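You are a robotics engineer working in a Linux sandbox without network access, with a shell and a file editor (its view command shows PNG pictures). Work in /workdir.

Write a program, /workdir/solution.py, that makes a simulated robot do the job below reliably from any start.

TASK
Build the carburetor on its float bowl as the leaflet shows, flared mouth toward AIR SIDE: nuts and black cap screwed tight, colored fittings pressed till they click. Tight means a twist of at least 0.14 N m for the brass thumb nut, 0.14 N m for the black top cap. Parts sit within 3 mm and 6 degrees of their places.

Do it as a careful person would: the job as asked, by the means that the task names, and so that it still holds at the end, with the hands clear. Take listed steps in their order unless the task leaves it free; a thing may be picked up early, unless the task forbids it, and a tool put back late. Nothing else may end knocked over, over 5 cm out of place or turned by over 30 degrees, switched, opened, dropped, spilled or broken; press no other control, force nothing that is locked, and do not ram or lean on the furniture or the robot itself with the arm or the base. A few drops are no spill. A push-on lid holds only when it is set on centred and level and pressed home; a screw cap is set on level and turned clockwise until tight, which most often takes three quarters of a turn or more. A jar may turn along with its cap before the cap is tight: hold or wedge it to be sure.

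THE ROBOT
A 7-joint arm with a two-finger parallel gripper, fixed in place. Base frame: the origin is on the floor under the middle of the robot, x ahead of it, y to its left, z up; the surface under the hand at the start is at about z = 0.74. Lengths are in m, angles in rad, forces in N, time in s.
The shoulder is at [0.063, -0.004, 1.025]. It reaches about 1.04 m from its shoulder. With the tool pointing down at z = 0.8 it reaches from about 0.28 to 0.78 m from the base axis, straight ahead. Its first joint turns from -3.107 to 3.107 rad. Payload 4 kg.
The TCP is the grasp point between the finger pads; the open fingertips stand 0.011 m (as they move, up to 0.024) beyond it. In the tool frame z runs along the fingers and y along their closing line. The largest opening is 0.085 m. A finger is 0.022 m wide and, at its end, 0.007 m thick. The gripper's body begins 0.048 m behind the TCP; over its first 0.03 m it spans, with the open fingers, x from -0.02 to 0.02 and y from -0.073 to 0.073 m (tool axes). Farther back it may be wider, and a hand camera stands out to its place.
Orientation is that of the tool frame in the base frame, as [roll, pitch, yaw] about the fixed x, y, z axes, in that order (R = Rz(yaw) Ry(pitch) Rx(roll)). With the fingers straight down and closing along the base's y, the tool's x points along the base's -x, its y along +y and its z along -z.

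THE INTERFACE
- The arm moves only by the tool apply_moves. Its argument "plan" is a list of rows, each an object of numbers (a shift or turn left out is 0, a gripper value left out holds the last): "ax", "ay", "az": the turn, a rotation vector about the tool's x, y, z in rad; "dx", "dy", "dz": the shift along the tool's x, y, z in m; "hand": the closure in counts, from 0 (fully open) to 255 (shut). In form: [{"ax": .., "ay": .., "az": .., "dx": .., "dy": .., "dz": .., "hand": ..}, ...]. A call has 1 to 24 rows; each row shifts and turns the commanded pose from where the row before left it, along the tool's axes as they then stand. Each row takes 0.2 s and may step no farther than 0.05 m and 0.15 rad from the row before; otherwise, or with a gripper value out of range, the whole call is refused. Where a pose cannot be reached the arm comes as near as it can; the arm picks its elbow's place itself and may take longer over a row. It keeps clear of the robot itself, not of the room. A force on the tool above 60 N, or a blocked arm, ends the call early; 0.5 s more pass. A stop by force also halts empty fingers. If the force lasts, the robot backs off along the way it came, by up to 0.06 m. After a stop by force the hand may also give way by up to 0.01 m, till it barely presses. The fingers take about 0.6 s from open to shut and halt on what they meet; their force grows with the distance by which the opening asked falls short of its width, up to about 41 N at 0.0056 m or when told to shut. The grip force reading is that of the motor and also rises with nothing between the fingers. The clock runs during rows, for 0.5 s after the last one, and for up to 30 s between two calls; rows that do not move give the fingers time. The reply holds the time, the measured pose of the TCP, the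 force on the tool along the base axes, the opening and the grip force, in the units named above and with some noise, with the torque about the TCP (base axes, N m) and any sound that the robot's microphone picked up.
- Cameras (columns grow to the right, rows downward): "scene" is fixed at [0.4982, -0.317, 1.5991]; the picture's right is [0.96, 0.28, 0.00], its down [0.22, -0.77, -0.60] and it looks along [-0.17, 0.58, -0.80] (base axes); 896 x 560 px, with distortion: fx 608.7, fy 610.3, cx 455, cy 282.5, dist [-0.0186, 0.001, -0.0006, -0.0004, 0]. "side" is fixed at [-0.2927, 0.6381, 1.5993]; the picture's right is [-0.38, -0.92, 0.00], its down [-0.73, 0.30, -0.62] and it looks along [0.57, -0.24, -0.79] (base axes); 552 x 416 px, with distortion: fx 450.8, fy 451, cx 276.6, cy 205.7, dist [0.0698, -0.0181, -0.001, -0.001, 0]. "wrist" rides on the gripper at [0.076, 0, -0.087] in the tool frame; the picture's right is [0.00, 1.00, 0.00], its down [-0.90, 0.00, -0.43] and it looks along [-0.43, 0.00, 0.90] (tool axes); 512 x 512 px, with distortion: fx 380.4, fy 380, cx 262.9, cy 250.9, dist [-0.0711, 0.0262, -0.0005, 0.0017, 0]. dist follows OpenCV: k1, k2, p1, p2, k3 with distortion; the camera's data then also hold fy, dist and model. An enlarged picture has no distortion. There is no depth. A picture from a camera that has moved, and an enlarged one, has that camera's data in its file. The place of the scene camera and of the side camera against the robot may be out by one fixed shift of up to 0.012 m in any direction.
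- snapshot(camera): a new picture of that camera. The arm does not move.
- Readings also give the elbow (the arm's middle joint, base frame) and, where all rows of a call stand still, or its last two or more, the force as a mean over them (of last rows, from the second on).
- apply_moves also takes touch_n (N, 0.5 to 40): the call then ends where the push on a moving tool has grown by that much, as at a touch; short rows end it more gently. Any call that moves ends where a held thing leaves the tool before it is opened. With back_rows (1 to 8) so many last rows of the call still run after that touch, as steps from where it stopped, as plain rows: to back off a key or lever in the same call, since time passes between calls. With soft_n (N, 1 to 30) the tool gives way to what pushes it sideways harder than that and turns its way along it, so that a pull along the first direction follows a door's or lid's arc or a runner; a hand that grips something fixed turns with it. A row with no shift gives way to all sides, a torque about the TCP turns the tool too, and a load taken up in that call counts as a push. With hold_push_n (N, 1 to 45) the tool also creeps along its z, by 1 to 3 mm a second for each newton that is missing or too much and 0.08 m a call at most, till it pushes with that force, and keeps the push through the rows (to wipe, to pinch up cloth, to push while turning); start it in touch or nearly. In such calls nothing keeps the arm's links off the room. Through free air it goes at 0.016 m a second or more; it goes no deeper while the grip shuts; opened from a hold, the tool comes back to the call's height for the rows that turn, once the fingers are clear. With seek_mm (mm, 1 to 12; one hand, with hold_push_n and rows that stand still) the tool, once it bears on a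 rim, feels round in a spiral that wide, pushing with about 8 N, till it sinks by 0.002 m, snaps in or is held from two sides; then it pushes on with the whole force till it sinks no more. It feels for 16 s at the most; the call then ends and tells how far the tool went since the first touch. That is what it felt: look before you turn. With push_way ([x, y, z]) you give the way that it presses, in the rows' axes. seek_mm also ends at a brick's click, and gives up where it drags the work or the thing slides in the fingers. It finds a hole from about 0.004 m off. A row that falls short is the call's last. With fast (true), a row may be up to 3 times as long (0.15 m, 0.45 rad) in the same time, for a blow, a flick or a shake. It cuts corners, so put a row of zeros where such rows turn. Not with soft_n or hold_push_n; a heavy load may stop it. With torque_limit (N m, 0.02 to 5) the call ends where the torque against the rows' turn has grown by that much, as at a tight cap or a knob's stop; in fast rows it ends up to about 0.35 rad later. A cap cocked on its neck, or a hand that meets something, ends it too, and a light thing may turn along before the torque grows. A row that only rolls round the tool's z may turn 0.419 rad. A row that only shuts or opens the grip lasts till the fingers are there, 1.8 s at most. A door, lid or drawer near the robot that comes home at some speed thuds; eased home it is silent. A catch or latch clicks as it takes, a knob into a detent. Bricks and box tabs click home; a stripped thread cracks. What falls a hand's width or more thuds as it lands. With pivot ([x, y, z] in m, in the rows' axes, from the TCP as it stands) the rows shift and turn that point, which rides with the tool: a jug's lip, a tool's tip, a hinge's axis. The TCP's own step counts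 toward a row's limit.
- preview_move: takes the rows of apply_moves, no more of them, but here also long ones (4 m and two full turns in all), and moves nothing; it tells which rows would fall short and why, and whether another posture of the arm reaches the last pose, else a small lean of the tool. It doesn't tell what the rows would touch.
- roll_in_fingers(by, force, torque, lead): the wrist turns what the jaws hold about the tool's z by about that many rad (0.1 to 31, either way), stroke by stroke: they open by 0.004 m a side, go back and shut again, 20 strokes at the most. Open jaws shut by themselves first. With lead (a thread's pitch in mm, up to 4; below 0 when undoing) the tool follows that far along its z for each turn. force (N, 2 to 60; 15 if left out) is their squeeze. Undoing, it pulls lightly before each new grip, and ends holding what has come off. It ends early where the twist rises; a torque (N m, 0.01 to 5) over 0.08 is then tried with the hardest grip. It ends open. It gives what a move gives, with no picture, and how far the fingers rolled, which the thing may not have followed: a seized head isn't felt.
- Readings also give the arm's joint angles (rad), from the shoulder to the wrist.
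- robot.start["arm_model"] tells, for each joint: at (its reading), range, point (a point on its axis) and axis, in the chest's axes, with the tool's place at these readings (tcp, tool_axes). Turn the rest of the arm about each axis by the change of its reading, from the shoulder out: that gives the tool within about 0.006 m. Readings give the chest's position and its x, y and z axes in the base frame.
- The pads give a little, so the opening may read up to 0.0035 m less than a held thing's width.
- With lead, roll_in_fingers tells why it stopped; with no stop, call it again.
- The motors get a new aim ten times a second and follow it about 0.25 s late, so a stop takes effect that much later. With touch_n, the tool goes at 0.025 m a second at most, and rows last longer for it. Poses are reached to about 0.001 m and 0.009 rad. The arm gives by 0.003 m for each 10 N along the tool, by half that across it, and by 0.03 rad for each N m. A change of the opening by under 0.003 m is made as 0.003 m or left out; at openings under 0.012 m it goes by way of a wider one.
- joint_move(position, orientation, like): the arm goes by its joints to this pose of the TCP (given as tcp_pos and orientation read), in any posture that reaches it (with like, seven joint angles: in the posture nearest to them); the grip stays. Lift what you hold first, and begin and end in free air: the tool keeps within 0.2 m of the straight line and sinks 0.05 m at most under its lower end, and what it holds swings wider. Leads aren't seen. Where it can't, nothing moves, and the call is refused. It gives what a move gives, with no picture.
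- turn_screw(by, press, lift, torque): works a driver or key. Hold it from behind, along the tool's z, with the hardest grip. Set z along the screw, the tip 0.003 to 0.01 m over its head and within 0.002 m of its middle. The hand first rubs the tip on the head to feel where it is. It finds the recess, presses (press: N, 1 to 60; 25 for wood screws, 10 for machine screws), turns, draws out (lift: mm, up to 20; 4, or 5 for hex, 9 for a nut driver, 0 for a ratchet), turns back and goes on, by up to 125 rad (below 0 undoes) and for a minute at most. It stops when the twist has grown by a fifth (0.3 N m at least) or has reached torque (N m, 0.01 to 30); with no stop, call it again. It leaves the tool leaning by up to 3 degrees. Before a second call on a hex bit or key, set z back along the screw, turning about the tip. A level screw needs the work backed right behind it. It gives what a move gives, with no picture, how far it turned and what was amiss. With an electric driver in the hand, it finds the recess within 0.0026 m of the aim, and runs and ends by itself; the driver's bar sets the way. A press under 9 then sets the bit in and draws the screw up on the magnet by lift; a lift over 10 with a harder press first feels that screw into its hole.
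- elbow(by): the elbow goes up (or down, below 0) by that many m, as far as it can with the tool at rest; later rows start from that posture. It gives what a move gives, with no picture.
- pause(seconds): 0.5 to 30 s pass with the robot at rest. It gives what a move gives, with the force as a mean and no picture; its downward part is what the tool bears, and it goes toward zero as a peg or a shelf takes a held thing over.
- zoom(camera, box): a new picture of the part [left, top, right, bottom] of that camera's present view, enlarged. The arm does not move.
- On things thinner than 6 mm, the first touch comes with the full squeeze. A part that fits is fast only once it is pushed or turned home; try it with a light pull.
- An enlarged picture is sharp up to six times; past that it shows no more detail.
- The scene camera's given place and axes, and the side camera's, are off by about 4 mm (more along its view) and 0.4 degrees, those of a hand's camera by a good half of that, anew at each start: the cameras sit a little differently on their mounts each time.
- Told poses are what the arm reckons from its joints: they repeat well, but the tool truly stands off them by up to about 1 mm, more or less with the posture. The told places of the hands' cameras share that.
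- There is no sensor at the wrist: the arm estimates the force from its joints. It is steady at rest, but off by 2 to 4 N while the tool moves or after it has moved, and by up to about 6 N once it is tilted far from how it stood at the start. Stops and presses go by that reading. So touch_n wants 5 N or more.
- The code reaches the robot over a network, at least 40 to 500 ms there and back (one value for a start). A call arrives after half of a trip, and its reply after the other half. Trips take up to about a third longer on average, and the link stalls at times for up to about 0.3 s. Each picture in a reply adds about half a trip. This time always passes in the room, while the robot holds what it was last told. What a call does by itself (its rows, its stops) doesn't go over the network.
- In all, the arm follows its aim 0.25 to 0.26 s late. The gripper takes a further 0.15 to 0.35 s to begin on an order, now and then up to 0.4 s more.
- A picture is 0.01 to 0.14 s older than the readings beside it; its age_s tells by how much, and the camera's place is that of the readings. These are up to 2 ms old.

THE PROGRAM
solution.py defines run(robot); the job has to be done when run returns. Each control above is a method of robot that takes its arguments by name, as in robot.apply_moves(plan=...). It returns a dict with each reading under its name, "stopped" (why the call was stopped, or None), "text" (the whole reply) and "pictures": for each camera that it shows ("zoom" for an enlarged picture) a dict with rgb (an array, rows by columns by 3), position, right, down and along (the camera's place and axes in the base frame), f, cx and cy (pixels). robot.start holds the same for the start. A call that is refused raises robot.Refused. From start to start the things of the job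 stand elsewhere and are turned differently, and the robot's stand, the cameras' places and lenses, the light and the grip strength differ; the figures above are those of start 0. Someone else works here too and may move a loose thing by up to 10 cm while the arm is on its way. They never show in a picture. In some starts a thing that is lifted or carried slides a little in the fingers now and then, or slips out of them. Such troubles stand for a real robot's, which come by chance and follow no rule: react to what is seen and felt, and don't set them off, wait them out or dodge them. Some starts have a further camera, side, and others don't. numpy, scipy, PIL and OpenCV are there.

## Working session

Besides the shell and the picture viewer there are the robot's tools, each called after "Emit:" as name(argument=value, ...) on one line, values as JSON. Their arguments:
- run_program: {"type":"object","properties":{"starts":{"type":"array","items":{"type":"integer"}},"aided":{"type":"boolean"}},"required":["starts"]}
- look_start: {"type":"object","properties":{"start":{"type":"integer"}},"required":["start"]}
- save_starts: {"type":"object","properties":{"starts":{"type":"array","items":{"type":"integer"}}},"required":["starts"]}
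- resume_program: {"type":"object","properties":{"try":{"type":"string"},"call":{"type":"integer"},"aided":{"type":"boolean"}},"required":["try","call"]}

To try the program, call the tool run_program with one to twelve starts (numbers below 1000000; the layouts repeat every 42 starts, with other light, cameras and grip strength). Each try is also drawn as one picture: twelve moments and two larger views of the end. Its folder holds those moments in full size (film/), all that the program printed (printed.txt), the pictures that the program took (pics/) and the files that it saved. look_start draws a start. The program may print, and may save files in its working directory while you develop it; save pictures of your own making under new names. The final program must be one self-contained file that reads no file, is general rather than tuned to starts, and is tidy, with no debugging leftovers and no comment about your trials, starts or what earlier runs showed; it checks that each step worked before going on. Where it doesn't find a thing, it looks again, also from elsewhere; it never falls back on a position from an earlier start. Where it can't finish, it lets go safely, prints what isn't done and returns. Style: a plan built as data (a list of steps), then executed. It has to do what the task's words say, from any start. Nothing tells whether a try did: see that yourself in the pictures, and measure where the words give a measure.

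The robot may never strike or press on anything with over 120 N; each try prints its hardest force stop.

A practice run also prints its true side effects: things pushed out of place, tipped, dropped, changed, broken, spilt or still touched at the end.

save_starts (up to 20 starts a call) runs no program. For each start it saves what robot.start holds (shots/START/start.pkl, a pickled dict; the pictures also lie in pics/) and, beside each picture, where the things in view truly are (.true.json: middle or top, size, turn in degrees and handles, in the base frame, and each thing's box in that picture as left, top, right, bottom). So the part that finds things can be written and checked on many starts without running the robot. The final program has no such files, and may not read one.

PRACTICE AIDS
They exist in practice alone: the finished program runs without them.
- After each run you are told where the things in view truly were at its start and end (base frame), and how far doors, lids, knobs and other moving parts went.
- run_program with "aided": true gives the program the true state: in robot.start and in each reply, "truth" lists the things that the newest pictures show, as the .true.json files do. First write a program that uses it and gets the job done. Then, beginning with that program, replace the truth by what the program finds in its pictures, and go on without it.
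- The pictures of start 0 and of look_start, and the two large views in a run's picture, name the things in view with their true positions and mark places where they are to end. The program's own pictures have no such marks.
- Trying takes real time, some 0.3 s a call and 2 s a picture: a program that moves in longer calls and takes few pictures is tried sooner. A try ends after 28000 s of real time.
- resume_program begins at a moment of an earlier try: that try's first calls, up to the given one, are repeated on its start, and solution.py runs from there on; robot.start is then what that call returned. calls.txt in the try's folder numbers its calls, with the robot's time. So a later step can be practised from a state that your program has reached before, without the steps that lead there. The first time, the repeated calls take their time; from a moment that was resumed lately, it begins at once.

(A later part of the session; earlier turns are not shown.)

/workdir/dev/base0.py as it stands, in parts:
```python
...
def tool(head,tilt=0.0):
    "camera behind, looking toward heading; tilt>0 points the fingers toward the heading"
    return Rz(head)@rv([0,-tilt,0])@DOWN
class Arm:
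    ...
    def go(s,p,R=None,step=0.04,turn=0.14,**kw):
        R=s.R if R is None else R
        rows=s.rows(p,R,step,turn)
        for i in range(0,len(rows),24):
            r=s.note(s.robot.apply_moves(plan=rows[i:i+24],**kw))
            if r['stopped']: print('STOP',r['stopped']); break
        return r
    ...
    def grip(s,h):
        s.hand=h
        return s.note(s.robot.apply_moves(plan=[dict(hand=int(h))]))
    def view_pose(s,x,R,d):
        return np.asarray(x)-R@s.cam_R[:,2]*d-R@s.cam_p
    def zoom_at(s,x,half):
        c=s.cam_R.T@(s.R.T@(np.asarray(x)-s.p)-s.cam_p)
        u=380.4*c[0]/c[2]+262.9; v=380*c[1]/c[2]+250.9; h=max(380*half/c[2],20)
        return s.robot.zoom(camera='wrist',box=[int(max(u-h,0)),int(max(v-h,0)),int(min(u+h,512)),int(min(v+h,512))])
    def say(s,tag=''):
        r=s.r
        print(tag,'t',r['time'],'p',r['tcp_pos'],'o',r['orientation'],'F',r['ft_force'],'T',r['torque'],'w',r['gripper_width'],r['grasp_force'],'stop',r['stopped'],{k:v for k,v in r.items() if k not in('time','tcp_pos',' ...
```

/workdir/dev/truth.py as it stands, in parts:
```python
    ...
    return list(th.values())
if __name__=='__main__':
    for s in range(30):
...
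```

```bash
cd /workdir; cat runs/006_start1/printed.txt | cut -c1-110 | head -14; ls runs/006_start1; cat > dev/mont.py <<'EOF'
import sys,cv2,numpy as np,glob,os
def mont(files,out,cols=3,size=512):
    ims=[]
    for f in files:
        im=cv2.imread(f) if isinstance(f,str) else f
        s=size/max(im.shape[:2]); 
        im=cv2.resize(im,None,fx=s,fy=s,interpolation=cv2.INTER_AREA if s<1 else cv2.INTER_CUBIC)
        c=np.zeros((size,size,3),np.uint8); c[:im.shape[0],:im.shape[1]]=im[:size,:size]
        if isinstance(f,str): cv2.putText(c,os.path.basename(f)[:3],(4,18),0,0.6,(255,255,255),2)
        ims.append(c)
    while len(ims)%cols: ims.append(ims[0]*0)
    cv2.imwrite(out,np.vstack([np.hstack(ims[i:i+cols]) for i in range(0,len(ims),cols)]))
if __name__=='__main__':
    run=glob.glob('/workdir/runs/%s_*'%sys.argv[1])[0]
    ids=[]
    for t in sys.argv[2].split(','):
        if '-' in t: a,b=t.split('-'); ids+=range(int(a),int(b)+1)
        else: ids.append(int(t))
    fs=[f for i in ids for f in sorted(glob.glob(run+'/pics/%03d_*.png'%i))]
    mont(fs,'/workdir/dev/'+(sys.argv[5] if len(sys.argv)>5 else 'a')+'.png',int(sys.argv[3]) if len(sys.argv)>3 else 3,int(sys.argv[4]) if len(sys.argv)>4 else 512)
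EOF
python3 dev/mont.py 006 1-12 4 480; python3 dev/mont.py 006 13-30 6 320 b
```

```text
1 bowl 0.62 -0.445 [-0.01254591 -0.00851825  0.01044188] (512, 512, 3) 699.7 1.84 times; it has an f, cx and c
2 bowl 0.62 0.5 [-0.00045359  0.00059563 -0.00143009] (512, 512, 3) 673.8 1.77 times; it has an f, cx and cy o
3 bowl 1.62 0.3 [-0.01406126  0.00193167  0.01037062] (512, 512, 3) 691.3 1.82 times; it has an f, cx and cy o
4 bowl -0.38 0.3 [-5.22015742e-04  1.23008315e-04 -2.93786512e-05] (512, 512, 3) 678.7 1.78 times; it has an f
5 black float 0.92 0 [ 0.00012371 -0.00019539  0.000972  ] (512, 512, 3) 2063.0 5.42 times; it has an f, cx an
6 black float 0.92 0.55 [ 0.00024055  0.00040807 -0.00145949] (512, 512, 3) 2521.9 6.63 times; it has an f, cx
7 green bowl gasket 1.27 -0.445 [-0.0006295  -0.00031131 -0.00015812] (512, 512, 3) 694.2 1.82 times; it has a
8 green bowl gasket 1.27 0.55 [-0.00050127  0.00270425  0.01154051] (512, 512, 3) 707.2 1.86 times; it has an 
9 carburetor body 0.93 -0.445 [0.00035881 0.00041049 0.00044188] (512, 512, 3) 696.9 1.83 times; it has an f, 
10 carburetor body 0.93 0.5 [-0.00058498  0.00042033  0.00046991] (512, 512, 3) 696.9 1.83 times; it has an f,
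11 carburetor body 1.93 0.3 [ 0.00049401 -0.00046279  0.00017062] (512, 512, 3) 694.2 1.82 times; it has an f,
12 carburetor body -0.07 0.3 [ 0.00030181 -0.00036944 -0.00062938] (512, 512, 3) 694.2 1.82 times; it has an f
13 throttle slide 0.06 -0.445 [-0.0001877   0.00078456 -0.00115811] (512, 512, 3) 1477.7 3.88 times; it has an
14 throttle slide 0.06 0.55 [0.0010928  0.00084665 0.02464512] (512, 512, 3) 1571.8 4.13 times; it has an f, c
calls.txt
film
film.png
log.pkl
pics
printed.txt
solution.py
```

View /workdir/dev/a.png

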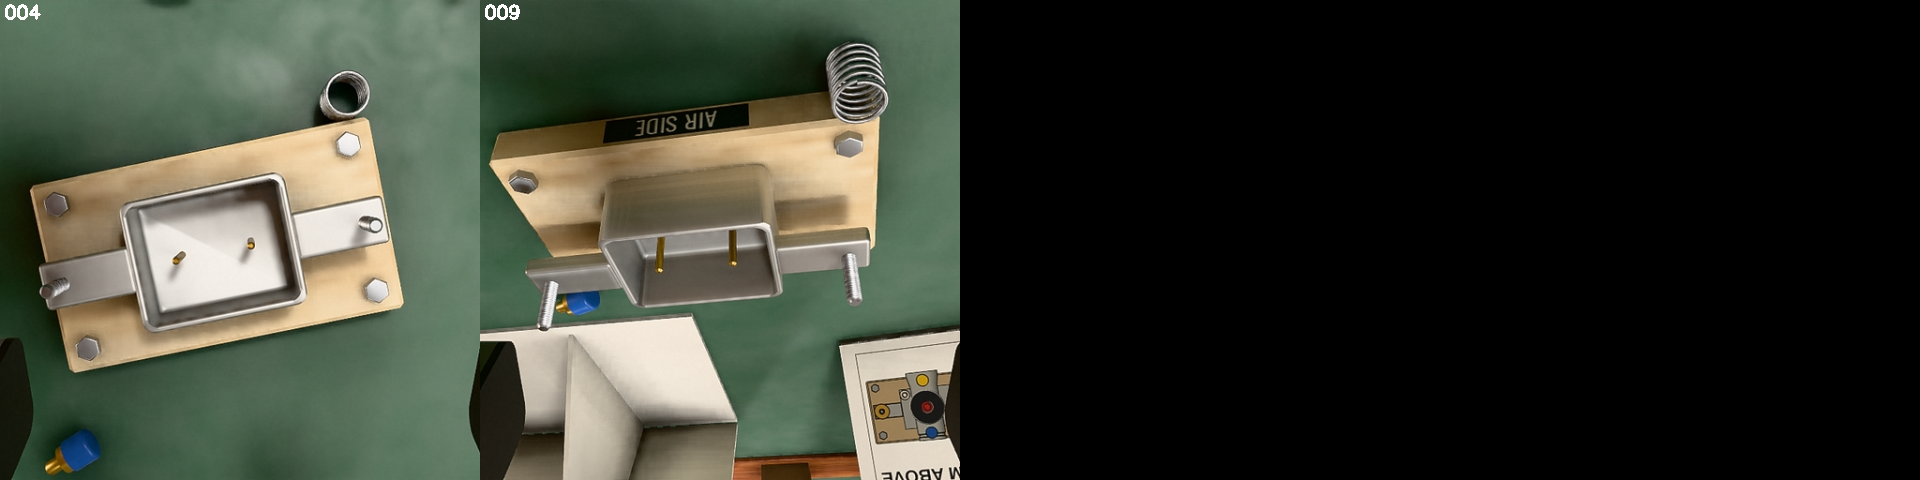

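View /workdir/dev/b.png

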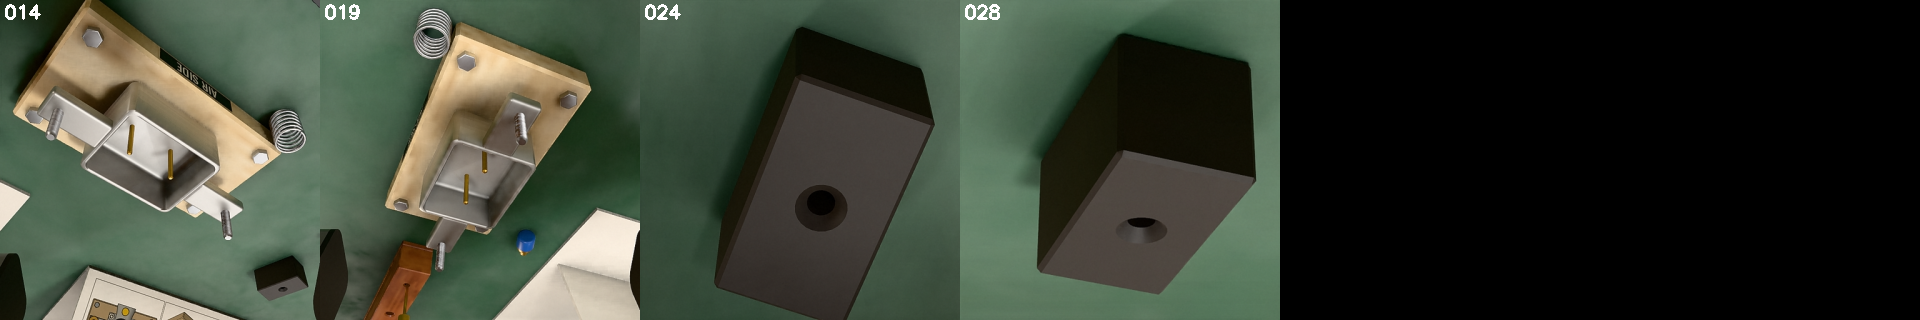

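```bash
cd /workdir; ls runs/006_start1/pics/*zoom.png | xargs -n1 basename | cut -c1-3 | tr '\n' ' '; python3 dev/mont.py 006 29-55 3 512; python3 dev/mont.py 006 56-120 6 320 b
```

```text
004 009 014 019 024 028 033 038 043 047 052 057 062 067 071 076 081 086 091 095 100 105 109 114 119 123 128 132 137 142 
```

View /workdir/dev/a.png

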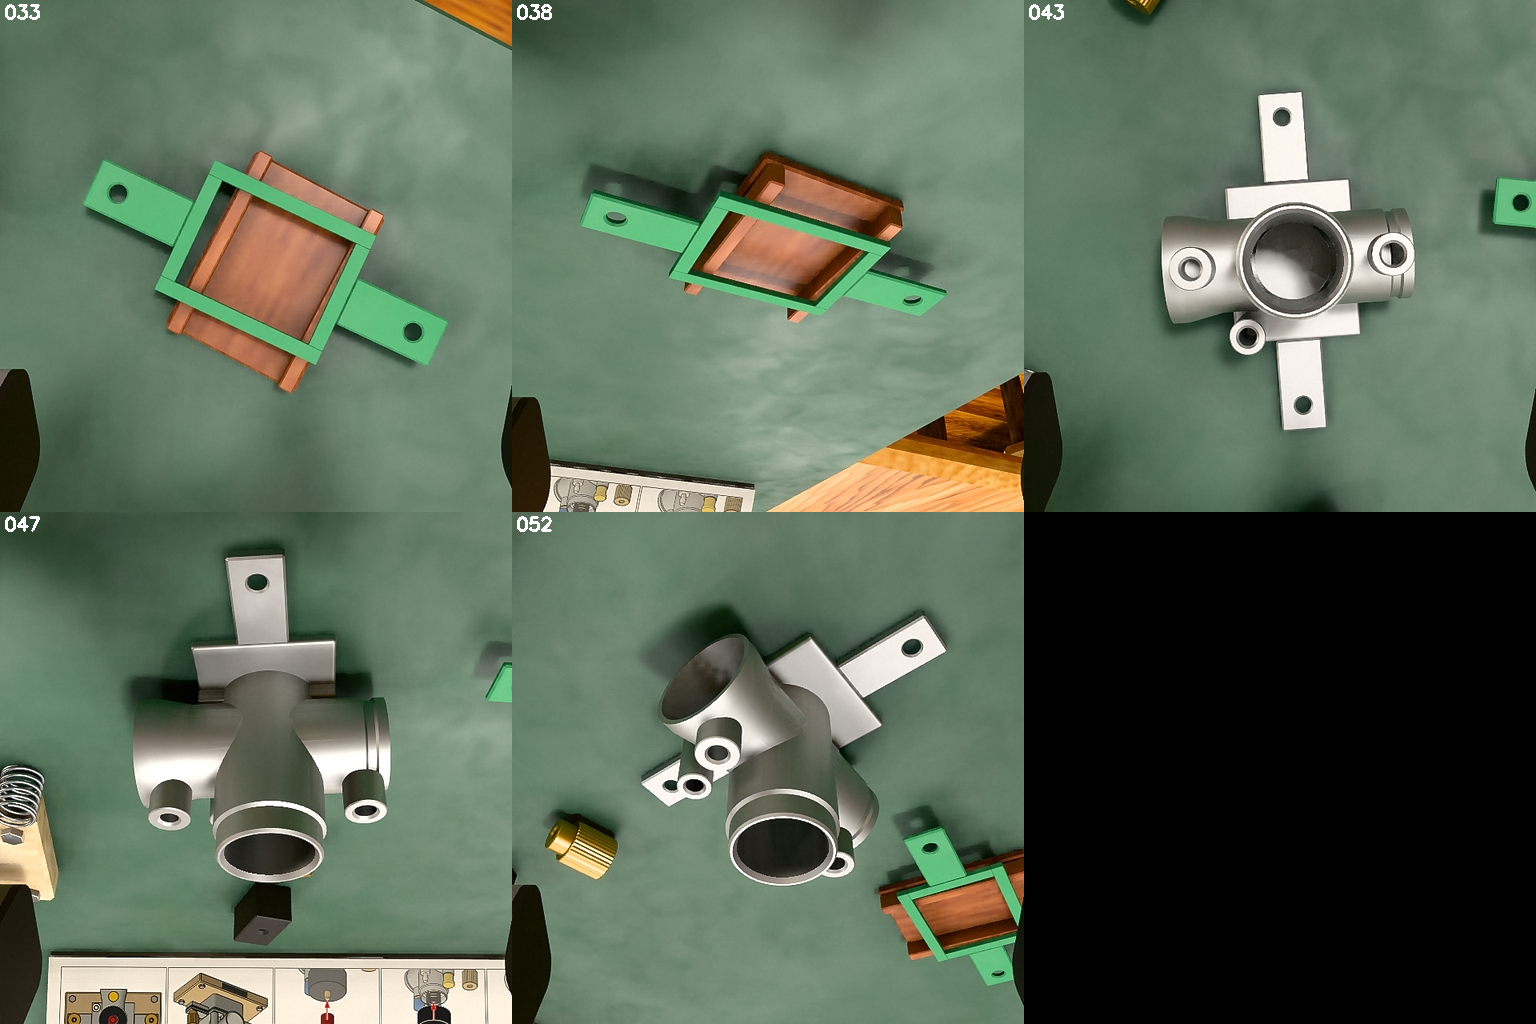

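View /workdir/dev/b.png

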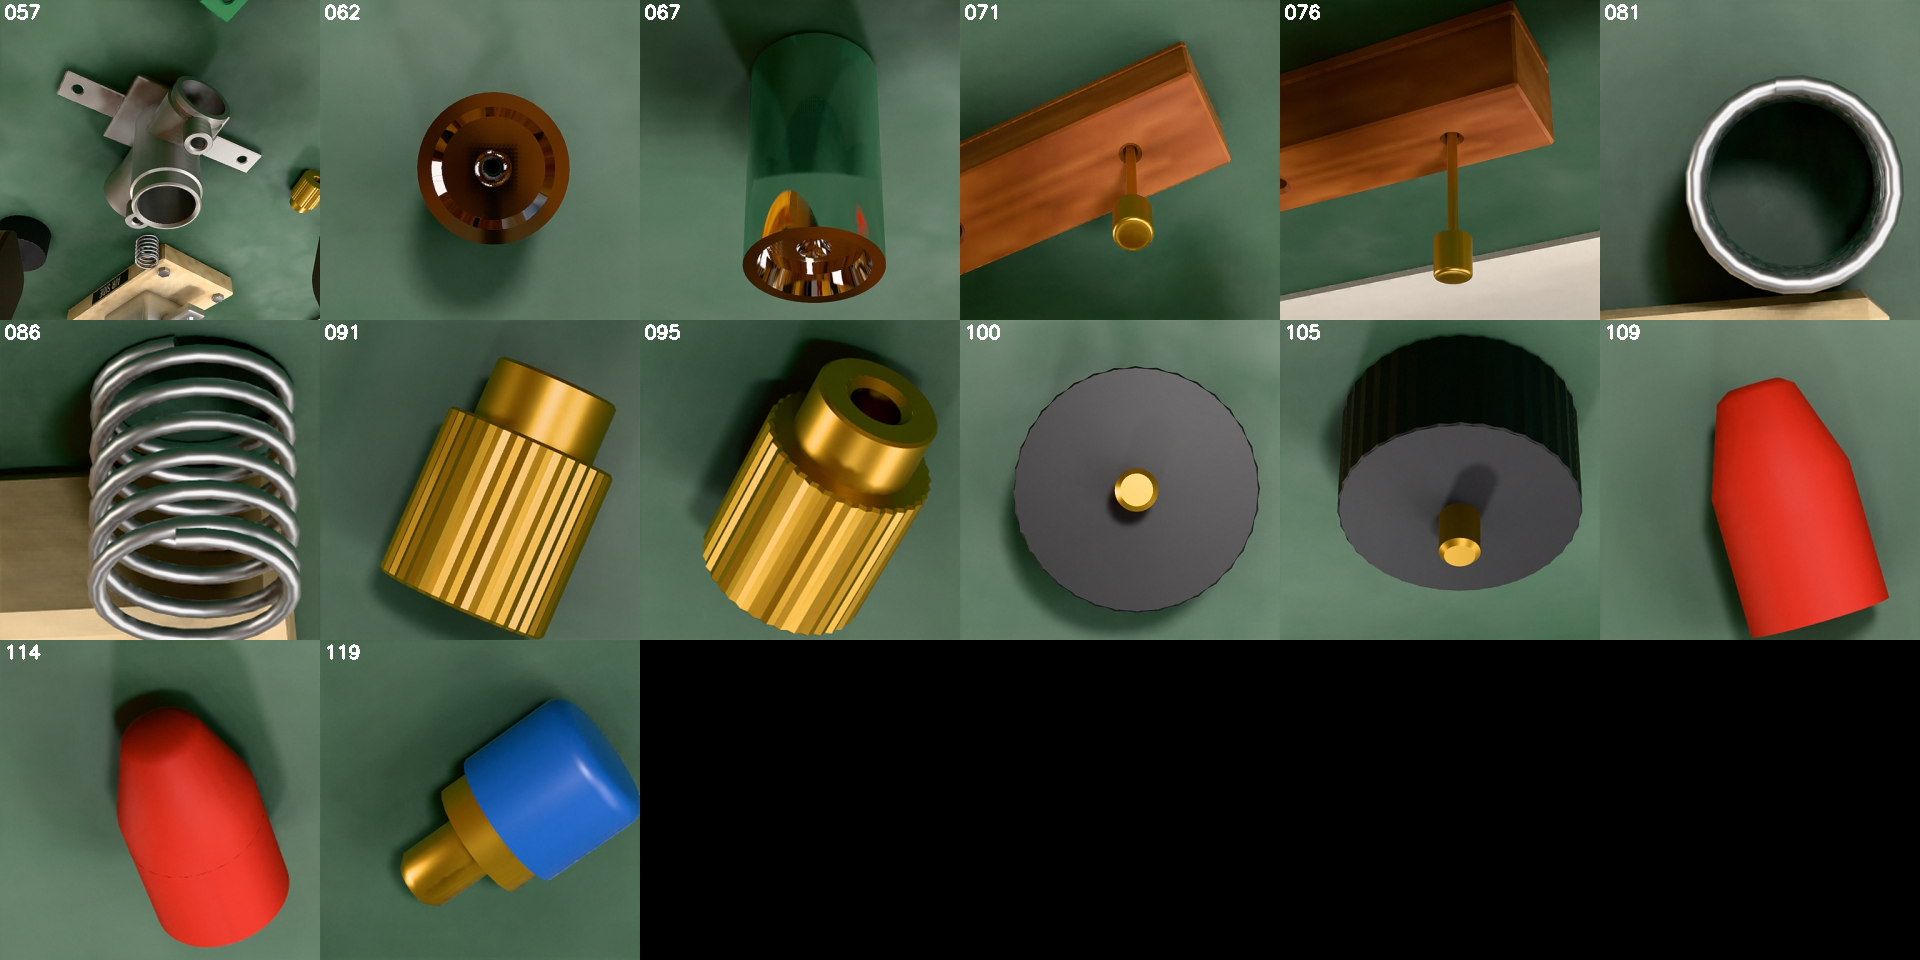

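```bash
cd /workdir; python3 dev/mont.py 006 120-142 5 380 b; cat runs/006_start1/pics/004_zoom.json; ls runs/006_start1/pics | head
```

```text
{"position": [0.4766, 0.343, 1.0576], "right": [-0.5524, 0.8336, -0.0055], "down": [0.8317, 0.5515, 0.0646], "along": [0.0569, 0.0311, -0.9979], "f": 699.7, "cx": 256.4, "cy": 245.0, "age_s": 0.054}000_scene.json
000_scene.png
000_side.json
000_side.png
000_wrist.json
000_wrist.png
004_zoom.json
004_zoom.png
009_zoom.json
009_zoom.png
```

View /workdir/dev/b.png

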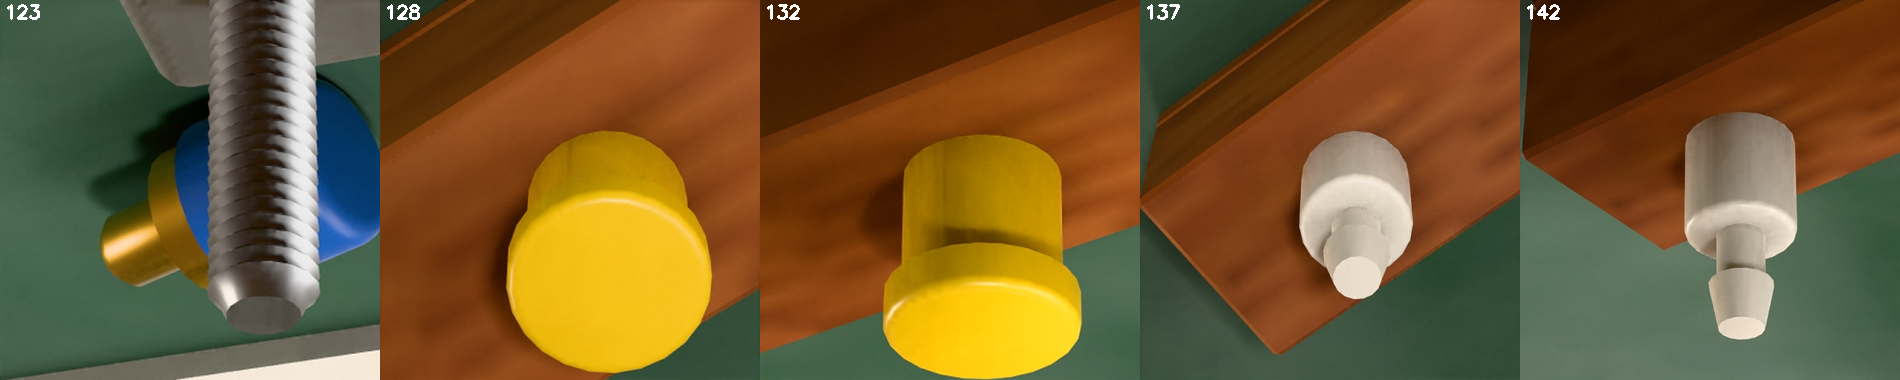

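```bash
cd /workdir; cat > dev/tri.py <<'EOF'
import json,numpy as np,glob
np.set_printoptions(precision=4,suppress=True)
def cam(run,i):
    f=glob.glob(f'/workdir/runs/{run}_*/pics/{i:03d}_*.json')[0]; return json.load(open(f))
def ray(c,u,v):
    d=np.array(c['along'])+np.array(c['right'])*(u-c['cx'])/c['f']+np.array(c['down'])*(v-c['cy'])/c['f']; return np.array(c['position']),d/np.linalg.norm(d)
def tri(rs):
    A=sum(np.eye(3)-np.outer(d,d) for o,d in rs); b=sum((np.eye(3)-np.outer(d,d))@o for o,d in rs)
    x=np.linalg.solve(A,b); return x,max(np.linalg.norm(np.cross(x-o,d)) for o,d in rs)
if __name__=='__main__':
    a,b=cam('006',4),cam('006',9); s=512/480
    P={}
    for n,p,q in [('boltL',(55,203),(522,184)),('boltR',(348,144),(849,147)),('studL',(47,291),(544,326)),('studR',(375,225),(854,300)),('pinL',(177,262),(660,270)),('pinR',(250,245),(734,263)),('baseL',(31,190),(490,164)),('baseR',(368,118),(879,115)),('r1',(120,205),(600,240)),('r2',(283,171),(775,222)),('r3',(307,302),(782,294)),('r4',(143,335),(642,307)),('earL',(39,265),(526,272)),('earR',(382,197),(868,240))]:
        P[n]=tri([ray(a,p[0]*s,p[1]*s),ray(b,(q[0]-480)*s,q[1]*s)])
    c=(P['studL'][0]+P['studR'][0])/2; c[2]=0.74; ex=P['studL'][0]-P['studR'][0]; ex[2]=0; ex/=np.linalg.norm(ex); ey=np.cross([0,0,1],ex); M=np.array([ex,ey,[0,0,1]])
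    print(c,np.degrees(np.arctan2(ex[1],ex[0])))
    for n,(x,e) in P.items(): print(n,(M@(x-c)*1000).round(1),round(e*1000,2))
    a,b=cam('006',43),cam('006',47); P={}
    for n,p,q in [('h1',(1282,116),(257,582)),('tower',(1293,260),(269,856)),('vent',(1191,268),(169,818)),('choke',(1392,254),(367,809)),('e1',(1258,95),(226,560)),('e2',(1303,92),(285,557)),('p1',(1226,187),(192,647)),('p2',(1349,180),(335,640))]:
        P[n]=tri([ray(a,p[0]-1024,p[1]),ray(b,q[0],q[1]-512)])
    b=cam('006',52)
    for n,p,q in [('h2',(1303,404),(671,786)),('inlet',(1247,336),(694,785)),('vent2',(1191,268),(717,752))]:
        P[n]=tri([ray(a,p[0]-1024,p[1]),ray(b,q[0]-512,q[1]-512)])
    c=(P['h1'][0]+P['h2'][0])/2; c[2]=0.74; ex=P['h2'][0]-P['h1'][0]; ex[2]=0; ex/=np.linalg.norm(ex); ey=np.cross([0,0,1],ex); M=np.array([ex,ey,[0,0,1]])
    print(c,np.degrees(np.arctan2(ex[1],ex[0])))
    for n,(x,e) in P.items(): print(n,(M@(x-c)*1000).round(1),round(e*1000,2))
EOF
python3 dev/tri.py
```

```text
[0.5058 0.3469 0.74  ] -45.07881764124323
boltL [ 67.2 -33.5  23.8] 0.67
boltR [-67.  -33.1  23.7] 0.05
studL [63.  -0.  73.1] 0.49
studR [-63.    0.   73.1] 0.05
pinL [15.5  1.1 50.1] 0.4
pinR [-15.9   0.2  50.6] 0.25
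baseL [ 78.5 -41.7  18.3] 0.86
baseR [-78.9 -43.   18.3] 0.05
r1 [ 33.  -26.4  51.7] 0.16
r2 [-35.3 -26.7  51.6] 0.65
r3 [-33.8  27.6  51.3] 0.1
r4 [33.  28.1 51.5] 1.78
earL [71.  -9.  51.5] 0.52
earR [-71.4  -8.6  51.6] 0.44
[0.2813 0.3829 0.74  ] 57.66644666121445
h1 [-62.5  -0.    3.4] 0.29
tower [ 0.3 -1.3 76.3] 0.19
vent [  0.2 -38.2  58.5] 0.35
choke [ 1.2 35.1 57.6] 0.44
e1 [-72.6  -9.7   3.4] 0.24
e2 [-72.2  10.1   3.4] 0.22
p1 [-33.6 -27.1   3.3] 0.41
p2 [-32.2  27.1   2.5] 0.19
h2 [62.5 -0.   4.3] 1.61
inlet [ 26.7 -19.8  42. ] 1.62
vent2 [ -0.9 -37.1  57. ] 1.47
```

```bash
cd /workdir; cat > dev/exp/model2.py <<'EOF'
def run(robot):
    a=Arm(robot)
    T={}
    for t in robot.start['truth']: T.setdefault(t['name'],t)
    n=T['brass jet needle']; y=np.radians(n['yaw']); u=np.array([np.cos(y),np.sin(y),0])
    bowl=np.array(n['centre'])-0.167*u; bowl[2]=0.78
    log=[]
    def shot(tag,c,h):
        r=a.zoom_at(c,h); log.append(dict(tag=tag,pic=r['pictures']['zoom'],p=a.p.copy(),R=a.R.copy(),q=a.q.copy(),w=a.r['gripper_width']))
    for name,c in (('bowl',bowl),('body',np.array(T['carburetor body']['centre']))):
        az=np.arctan2(c[1],c[0])
        for hd,tl,d in [(0,0,.25),(0.7,0,.25),(1.4,0,.25),(0.7,0.3,.25),(0,0.45,.27),(-0.7,0.3,.25),(-1.4,0,.25),(-0.7,0,.25),(0,-0.3,.25),(0,0,.33)]:
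            R=tool(az+hd,tl); p=a.view_pose(c,R,d)
            a.go(p,R); a.go(p,R)
            print(name,hd,tl,(a.p-p).round(4),a.q)
            shot(name,c,0.09)
            if name=='bowl':
                for s in (-1,1): shot(name,c+s*0.045*u+[0,0,0.01],0.05)
            else: shot(name,c+[0,0,0.02],0.055)
        a.go(a.p+[0,0,0.05])
    for h in (0,60,120,160,190,215,255):
        a.grip(h); a.say(h)
        r=robot.snapshot(camera='wrist'); log.append(dict(tag='fingers',pic=r['pictures']['wrist'],p=a.p.copy(),R=a.R.copy(),q=a.q.copy(),w=a.r['gripper_width']))
    r=robot.zoom(camera='wrist',box=[200,260,330,390]); log.append(dict(tag='fingers',pic=r['pictures']['zoom'],p=a.p.copy(),R=a.R.copy(),q=a.q.copy(),w=a.r['gripper_width']))
    pickle.dump(log,open('log.pkl','wb'))
EOF
cat dev/base0.py dev/exp/model2.py > solution.py
```

```text
(no output)
```

Emit:
run_program(starts=[2,24], aided=true)

```text
start 2: the program ran to its end; ended at 111 s after 107 calls; force stops 0; side effects: none; picture: runs/007_start2/film.png
truly, at the start (base frame, m): black float middle [0.255, 0.58, 0.752], turned -64.0 degrees; black float middle [-0.049, 0.537, 0.752], turned 90.0 degrees; green bowl gasket middle [0.034, 0.576, 0.755], turned -40.0 degrees; carburetor body middle [0.343, 0.276, 0.779], turned -169.0 degrees; throttle slide middle [0.637, 0.314, 0.769], turned -27.0 degrees; brass jet needle middle [0.517, 0.333, 0.778], turned -45.0 degrees; slide spring middle [0.765, 0.163, 0.752], turned -107.0 degrees; brass thumb nut middle [0.316, 0.434, 0.751], turned 79.0 degrees; brass thumb nut middle [0.329, 0.566, 0.751], turned -121.0 degrees; black top cap middle [0.499, 0.127, 0.758], turned -31.0 degrees; red cable boot middle [0.479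, 0.576, 0.748], turned -150.0 degrees; blue choke plunger middle [0.484, 0.247, 0.748], turned -11.0 degrees; yellow vent cap middle [0.601, 0.247, 0.773], turned -45.0 degrees; white fuel inlet middle [0.643, 0.205, 0.779], turned -45.0 degrees
truly, at the end (base frame, m): black float middle [0.255, 0.58, 0.752], turned -64.0 degrees; black float middle [-0.049, 0.537, 0.752], turned 90.0 degrees; green bowl gasket middle [0.034, 0.576, 0.755], turned -40.0 degrees; carburetor body middle [0.343, 0.276, 0.779], turned -169.0 degrees; throttle slide middle [0.637, 0.314, 0.769], turned -27.0 degrees; brass jet needle middle [0.517, 0.333, 0.778], turned -45.0 degrees; slide spring middle [0.765, 0.163, 0.752], turned -107.0 degrees; brass thumb nut middle [0.316, 0.434, 0.751], turned 79.0 degrees; brass thumb nut middle [0.329, 0.566, 0.751], turned -121.0 degrees; black top cap middle [0.499, 0.127, 0.758], turned -31.0 degrees; red cable boot middle [0.479, 0.576, 0.748], turned -150.0 degrees; blue choke plunger middle [0.484, 0.247, 0.748], turned -11.0 degrees; yellow vent cap middle [0.601, 0.247, 0.773], turned -45.0 degrees; white fuel inlet middle [0.643, 0.205, 0.779], turned -45.0 degrees
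.855  2.122  1.621  1.604  1.681]
bowl -0.7 0.3 [-0.0006  0.     -0.0005] [ 0.466  1.187 -1.625  1.665  1.456  1.7    1.168]
bowl -1.4 0 [0.0001 0.0001 0.0006] [ 0.457  1.236 -1.635  1.222  1.271  1.744  0.869]
bowl -0.7 0 [-0.0001  0.0007  0.0002] [ 0.407  1.232 -1.658  1.312  1.262  1.74   1.525]
bowl 0 -0.3 [ 0.      0.     -0.0011] [ 0.637  1.244 -1.384  0.668  1.084  1.977  2.649]
bowl 0 0 [-0.0004 -0.0004  0.0004] [ 0.302  1.005 -1.585  1.354  1.011  1.698  2.29 ]
body 0 0 [-0.0003 -0.0003  0.    ] [-0.093  0.984 -1.663  1.946  0.995  1.44   1.979]
body 0.7 0 [-0.0004  0.0006  0.0005] [-0.105  1.121 -1.784  1.927  1.082  1.602  2.639]
body 1.4 0 [-0.0073 -0.0009 -0.0014] [ 0.04   1.461 -2.122  1.895  1.265  2.047  3.058]
body 0.7 0.3 [-0.     -0.0008  0.0006] [-0.319  1.429 -2.138  2.244  1.272  1.665  2.508]
body 0 0.45 [ 0.0106  0.0001 -0.0002] [-0.335  0.817 -1.878  2.531  1.351  1.093  1.55 ]
body -0.7 0.3 [-0.0003 -0.0005  0.0005] [ 0.204  0.661 -1.4    2.162  1.075  1.171  0.939]
body -1.4 0 [-0.0008  0.0004 -0.0002] [ 0.044  0.761 -1.34   1.854  0.803  1.206  0.766]
body -0.7 0 [0.0003 0.0006 0.0008] [-0.028  0.871 -1.518  1.902  0.904  1.325  1.346]
body 0 -0.3 [0.0002 0.0001 0.0004] [ 0.101  1.131 -1.55   1.511  0.89   1.756  2.18 ]
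body 0 0 [ 0.0007  0.0004 -0.0004] [-0.168  0.897 -1.852  1.895  0.845  1.576  1.986]
0 t 97.5 p [0.2919, 0.2348, 1.0395] o [3.14, -0.002, -2.466] F [-1.1, 0.8, -1.4] T [-0.25, -0.18, -0.24] w 0.0851 0.1 stop None {'mean force': [-1.07, 0.82, -1.47]}
60 t 99.7 p [0.2918, 0.2348, 1.0395] o [3.14, -0.002, -2.457] F [0.1, 0.4, -1.3] T [-0.1, 0.09, -0.31] w 0.0651 0.1 stop None {'mean force': [-0.19, 0.47, -1.32]}
120 t 101.8 p [0.2919, 0.2348, 1.0395] o [3.14, -0.002, -2.457] F [0.1, 0.4, -1.2] T [-0.1, 0.08, -0.31] w 0.0451 0.1 stop None {'mean force': [0.06, 0.37, -1.31]}
160 t 103.7 p [0.2918, 0.2348, 1.0395] o [3.14, -0.002, -2.457] F [0.1, 0.3, -1.3] T [-0.1, 0.08, -0.31] w 0.0323 0.1 stop None {'mean force': [0.06, 0.37, -1.3]}
190 t 105.8 p [0.2919, 0.2348, 1.0395] o [3.14, -0.002, -2.457] F [0.2, 0.4, -1.3] T [-0.11, 0.09, -0.31] w 0.0211 0.0 stop None {'mean force': [0.08, 0.38, -1.29]}
215 t 107.9 p [0.2918, 0.2348, 1.0395] o [3.14, -0.002, -2.457] F [0.2, 0.3, -1.2] T [-0.08, 0.08, -0.3] w 0.0132 0.1 stop None {'mean force': [0.09, 0.38, -1.28]}
255 t 110.0 p [0.2918, 0.2348, 1.0395] o [3.14, -0.002, -2.457] F [0.1, 0.2, -1.3] T [-0.08, 0.07, -0.3] w 0.0 32.7 stop None {'mean force': [0.09, 0.35, -1.28]}

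start 24: the program ran to its end; ended at 97 s after 107 calls; force stops 0; side effects: none; picture: runs/007_start24/film.png
truly, at the start (base frame, m): black float middle [0.623, -0.099, 0.752], turned -6.0 degrees; black float middle [0.384, 0.191, 0.752], turned 119.0 degrees; green bowl gasket middle [0.383, 0.336, 0.755], turned -89.0 degrees; carburetor body middle [0.439, 0.044, 0.779], turned -99.0 degrees; throttle slide middle [0.623, -0.291, 0.769], turned -157.0 degrees; brass jet needle middle [0.551, -0.181, 0.778], turned -90.0 degrees; slide spring middle [0.484, -0.136, 0.752], turned 46.0 degrees; brass thumb nut middle [0.346, 0.076, 0.751], turned -52.0 degrees; brass thumb nut middle [0.507, 0.285, 0.751], turned -13.0 degrees; black top cap middle [0.374, -0.125, 0.758], turned -178.0 degrees; red cable boot middle [0.361, -0.186, 0.748], turned -45.0 degrees; blue choke plunger middle [0.373, -0.311, 0.748], turned -69.0 degrees; yellow vent cap middle [0.55, -0.3, 0.773], turned -90.0 degrees; white fuel inlet middle [0.55, -0.36, 0.779], turned -90.0 degrees
truly, at the end (base frame, m): black float middle [0.623, -0.099, 0.752], turned -6.0 degrees; black float middle [0.384, 0.191, 0.752], turned 119.0 degrees; green bowl gasket middle [0.383, 0.336, 0.755], turned -89.0 degrees; carburetor body middle [0.439, 0.044, 0.779], turned -99.0 degrees; throttle slide middle [0.623, -0.291, 0.769], turned -157.0 degrees; brass jet needle middle [0.551, -0.181, 0.778], turned -90.0 degrees; slide spring middle [0.484, -0.136, 0.752], turned 46.0 degrees; brass thumb nut middle [0.346, 0.076, 0.751], turned -52.0 degrees; brass thumb nut middle [0.507, 0.285, 0.751], turned -13.0 degrees; black top cap middle [0.374, -0.125,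 0.758], turned -178.0 degrees; red cable boot middle [0.361, -0.186, 0.748], turned -45.0 degrees; blue choke plunger middle [0.373, -0.311, 0.748], turned -69.0 degrees; yellow vent cap middle [0.55, -0.3, 0.773], turned -90.0 degrees; white fuel inlet middle [0.55, -0.36, 0.779], turned -90.0 degrees
0.166 -2.784]
bowl -0.7 0.3 [-0.0001  0.0012  0.001 ] [ 1.155  0.983  1.665  1.986 -1.021  1.119 -3.039]
bowl -1.4 0 [-0.0304  0.009  -0.0088] [ 0.808  1.557  2.262  1.826 -1.4    2.051 -3.061]
bowl -0.7 0 [-0.0003  0.0003 -0.0004] [ 0.733  1.309  1.955  1.665 -1.26   1.915 -2.836]
bowl 0 -0.3 [0.0007 0.0003 0.0003] [ 0.49   1.105  1.41   1.159 -0.906  1.861 -2.492]
bowl 0 0 [ 0.0005  0.     -0.0001] [ 0.838  0.843  1.681  1.67  -0.833  1.585 -2.292]
body 0 0 [ 0.0002 -0.0003  0.0005] [ 1.103  0.862  1.719  2.042 -0.874  1.37  -2.119]
body 0.7 0 [0.0004 0.0001 0.0004] [ 1.035  0.717  1.552  2.018 -0.773  1.222 -1.517]
body 1.4 0 [ 0.0002  0.001  -0.0001] [ 0.922  0.599  1.323  1.958 -0.651  1.11  -0.965]
body 0.7 0.3 [-0.      0.      0.0004] [ 0.829  0.464  1.477  2.299 -0.951  1.002 -1.093]
body 0 0.45 [ 0.0234 -0.0167 -0.    ] [ 1.122  0.719  1.998  2.532 -1.152  1.196 -1.192]
body -0.7 0.3 [ 0.0006 -0.0006  0.0005] [ 1.347  1.375  2.225  2.288 -1.119  1.637 -2.656]
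body -1.4 0 [-0.015   0.0015 -0.0045] [ 1.005  1.475  2.269  2.039 -1.147  2.051 -3.06 ]
body -0.7 0 [-0.0001 -0.0004  0.0001] [ 1.044  1.22   2.016  2.014 -1.052  1.789 -2.634]
body 0 -0.3 [-0.001   0.0004 -0.0004] [ 0.853  1.065  1.595  1.623 -0.833  1.758 -2.244]
body 0 0 [ 0.0005 -0.0006  0.0003] [ 1.204  0.841  1.988  1.983 -0.738  1.578 -2.094]
0 t 85.8 p [0.3729, 0.0366, 1.0395] o [-3.133, -0.009, -3.039] F [0.7, -0.4, -0.6] T [-0.03, 0.15, -0.06] w 0.0853 0.0 stop None {'mean force': [0.68, -0.39, -0.58]}
60 t 87.6 p [0.3729, 0.0366, 1.0395] o [-3.133, -0.009, -3.039] F [0.6, -0.4, -0.7] T [-0.02, 0.15, -0.06] w 0.0651 0.1 stop None {'mean force': [0.69, -0.41, -0.61]}
120 t 89.5 p [0.3729, 0.0366, 1.0395] o [-3.133, -0.009, -3.039] F [0.7, -0.5, -0.6] T [-0.01, 0.15, -0.05] w 0.0451 0.0 stop None {'mean force': [0.71, -0.44, -0.61]}
160 t 91.2 p [0.3729, 0.0366, 1.0395] o [-3.133, -0.009, -3.039] F [0.7, -0.5, -0.6] T [-0.01, 0.14, -0.05] w 0.0319 0.0 stop None {'mean force': [0.69, -0.5, -0.57]}
190 t 92.9 p [0.3729, 0.0366, 1.0395] o [-3.133, -0.009, -3.039] F [0.7, -0.6, -0.5] T [0.0, 0.15, -0.06] w 0.0221 0.1 stop None {'mean force': [0.75, -0.57, -0.52]}
215 t 94.5 p [0.3729, 0.0366, 1.0395] o [-3.133, -0.009, -3.039] F [0.8, -0.6, -0.5] T [0.0, 0.16, -0.05] w 0.0132 0.0 stop None {'mean force': [0.77, -0.56, -0.5]}
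255 t 96.3 p [0.3729, 0.0366, 1.0395] o [-3.133, -0.009, -3.039] F [0.7, -0.6, -0.5] T [0.0, 0.15, -0.06] w 0.0 29.9 stop None {'mean force': [0.77, -0.55, -0.54]}
```

```bash
ls /workdir/runs
```

```text
002_start1
004_start1
005_start13
006_start1
007_start2
007_start24
```

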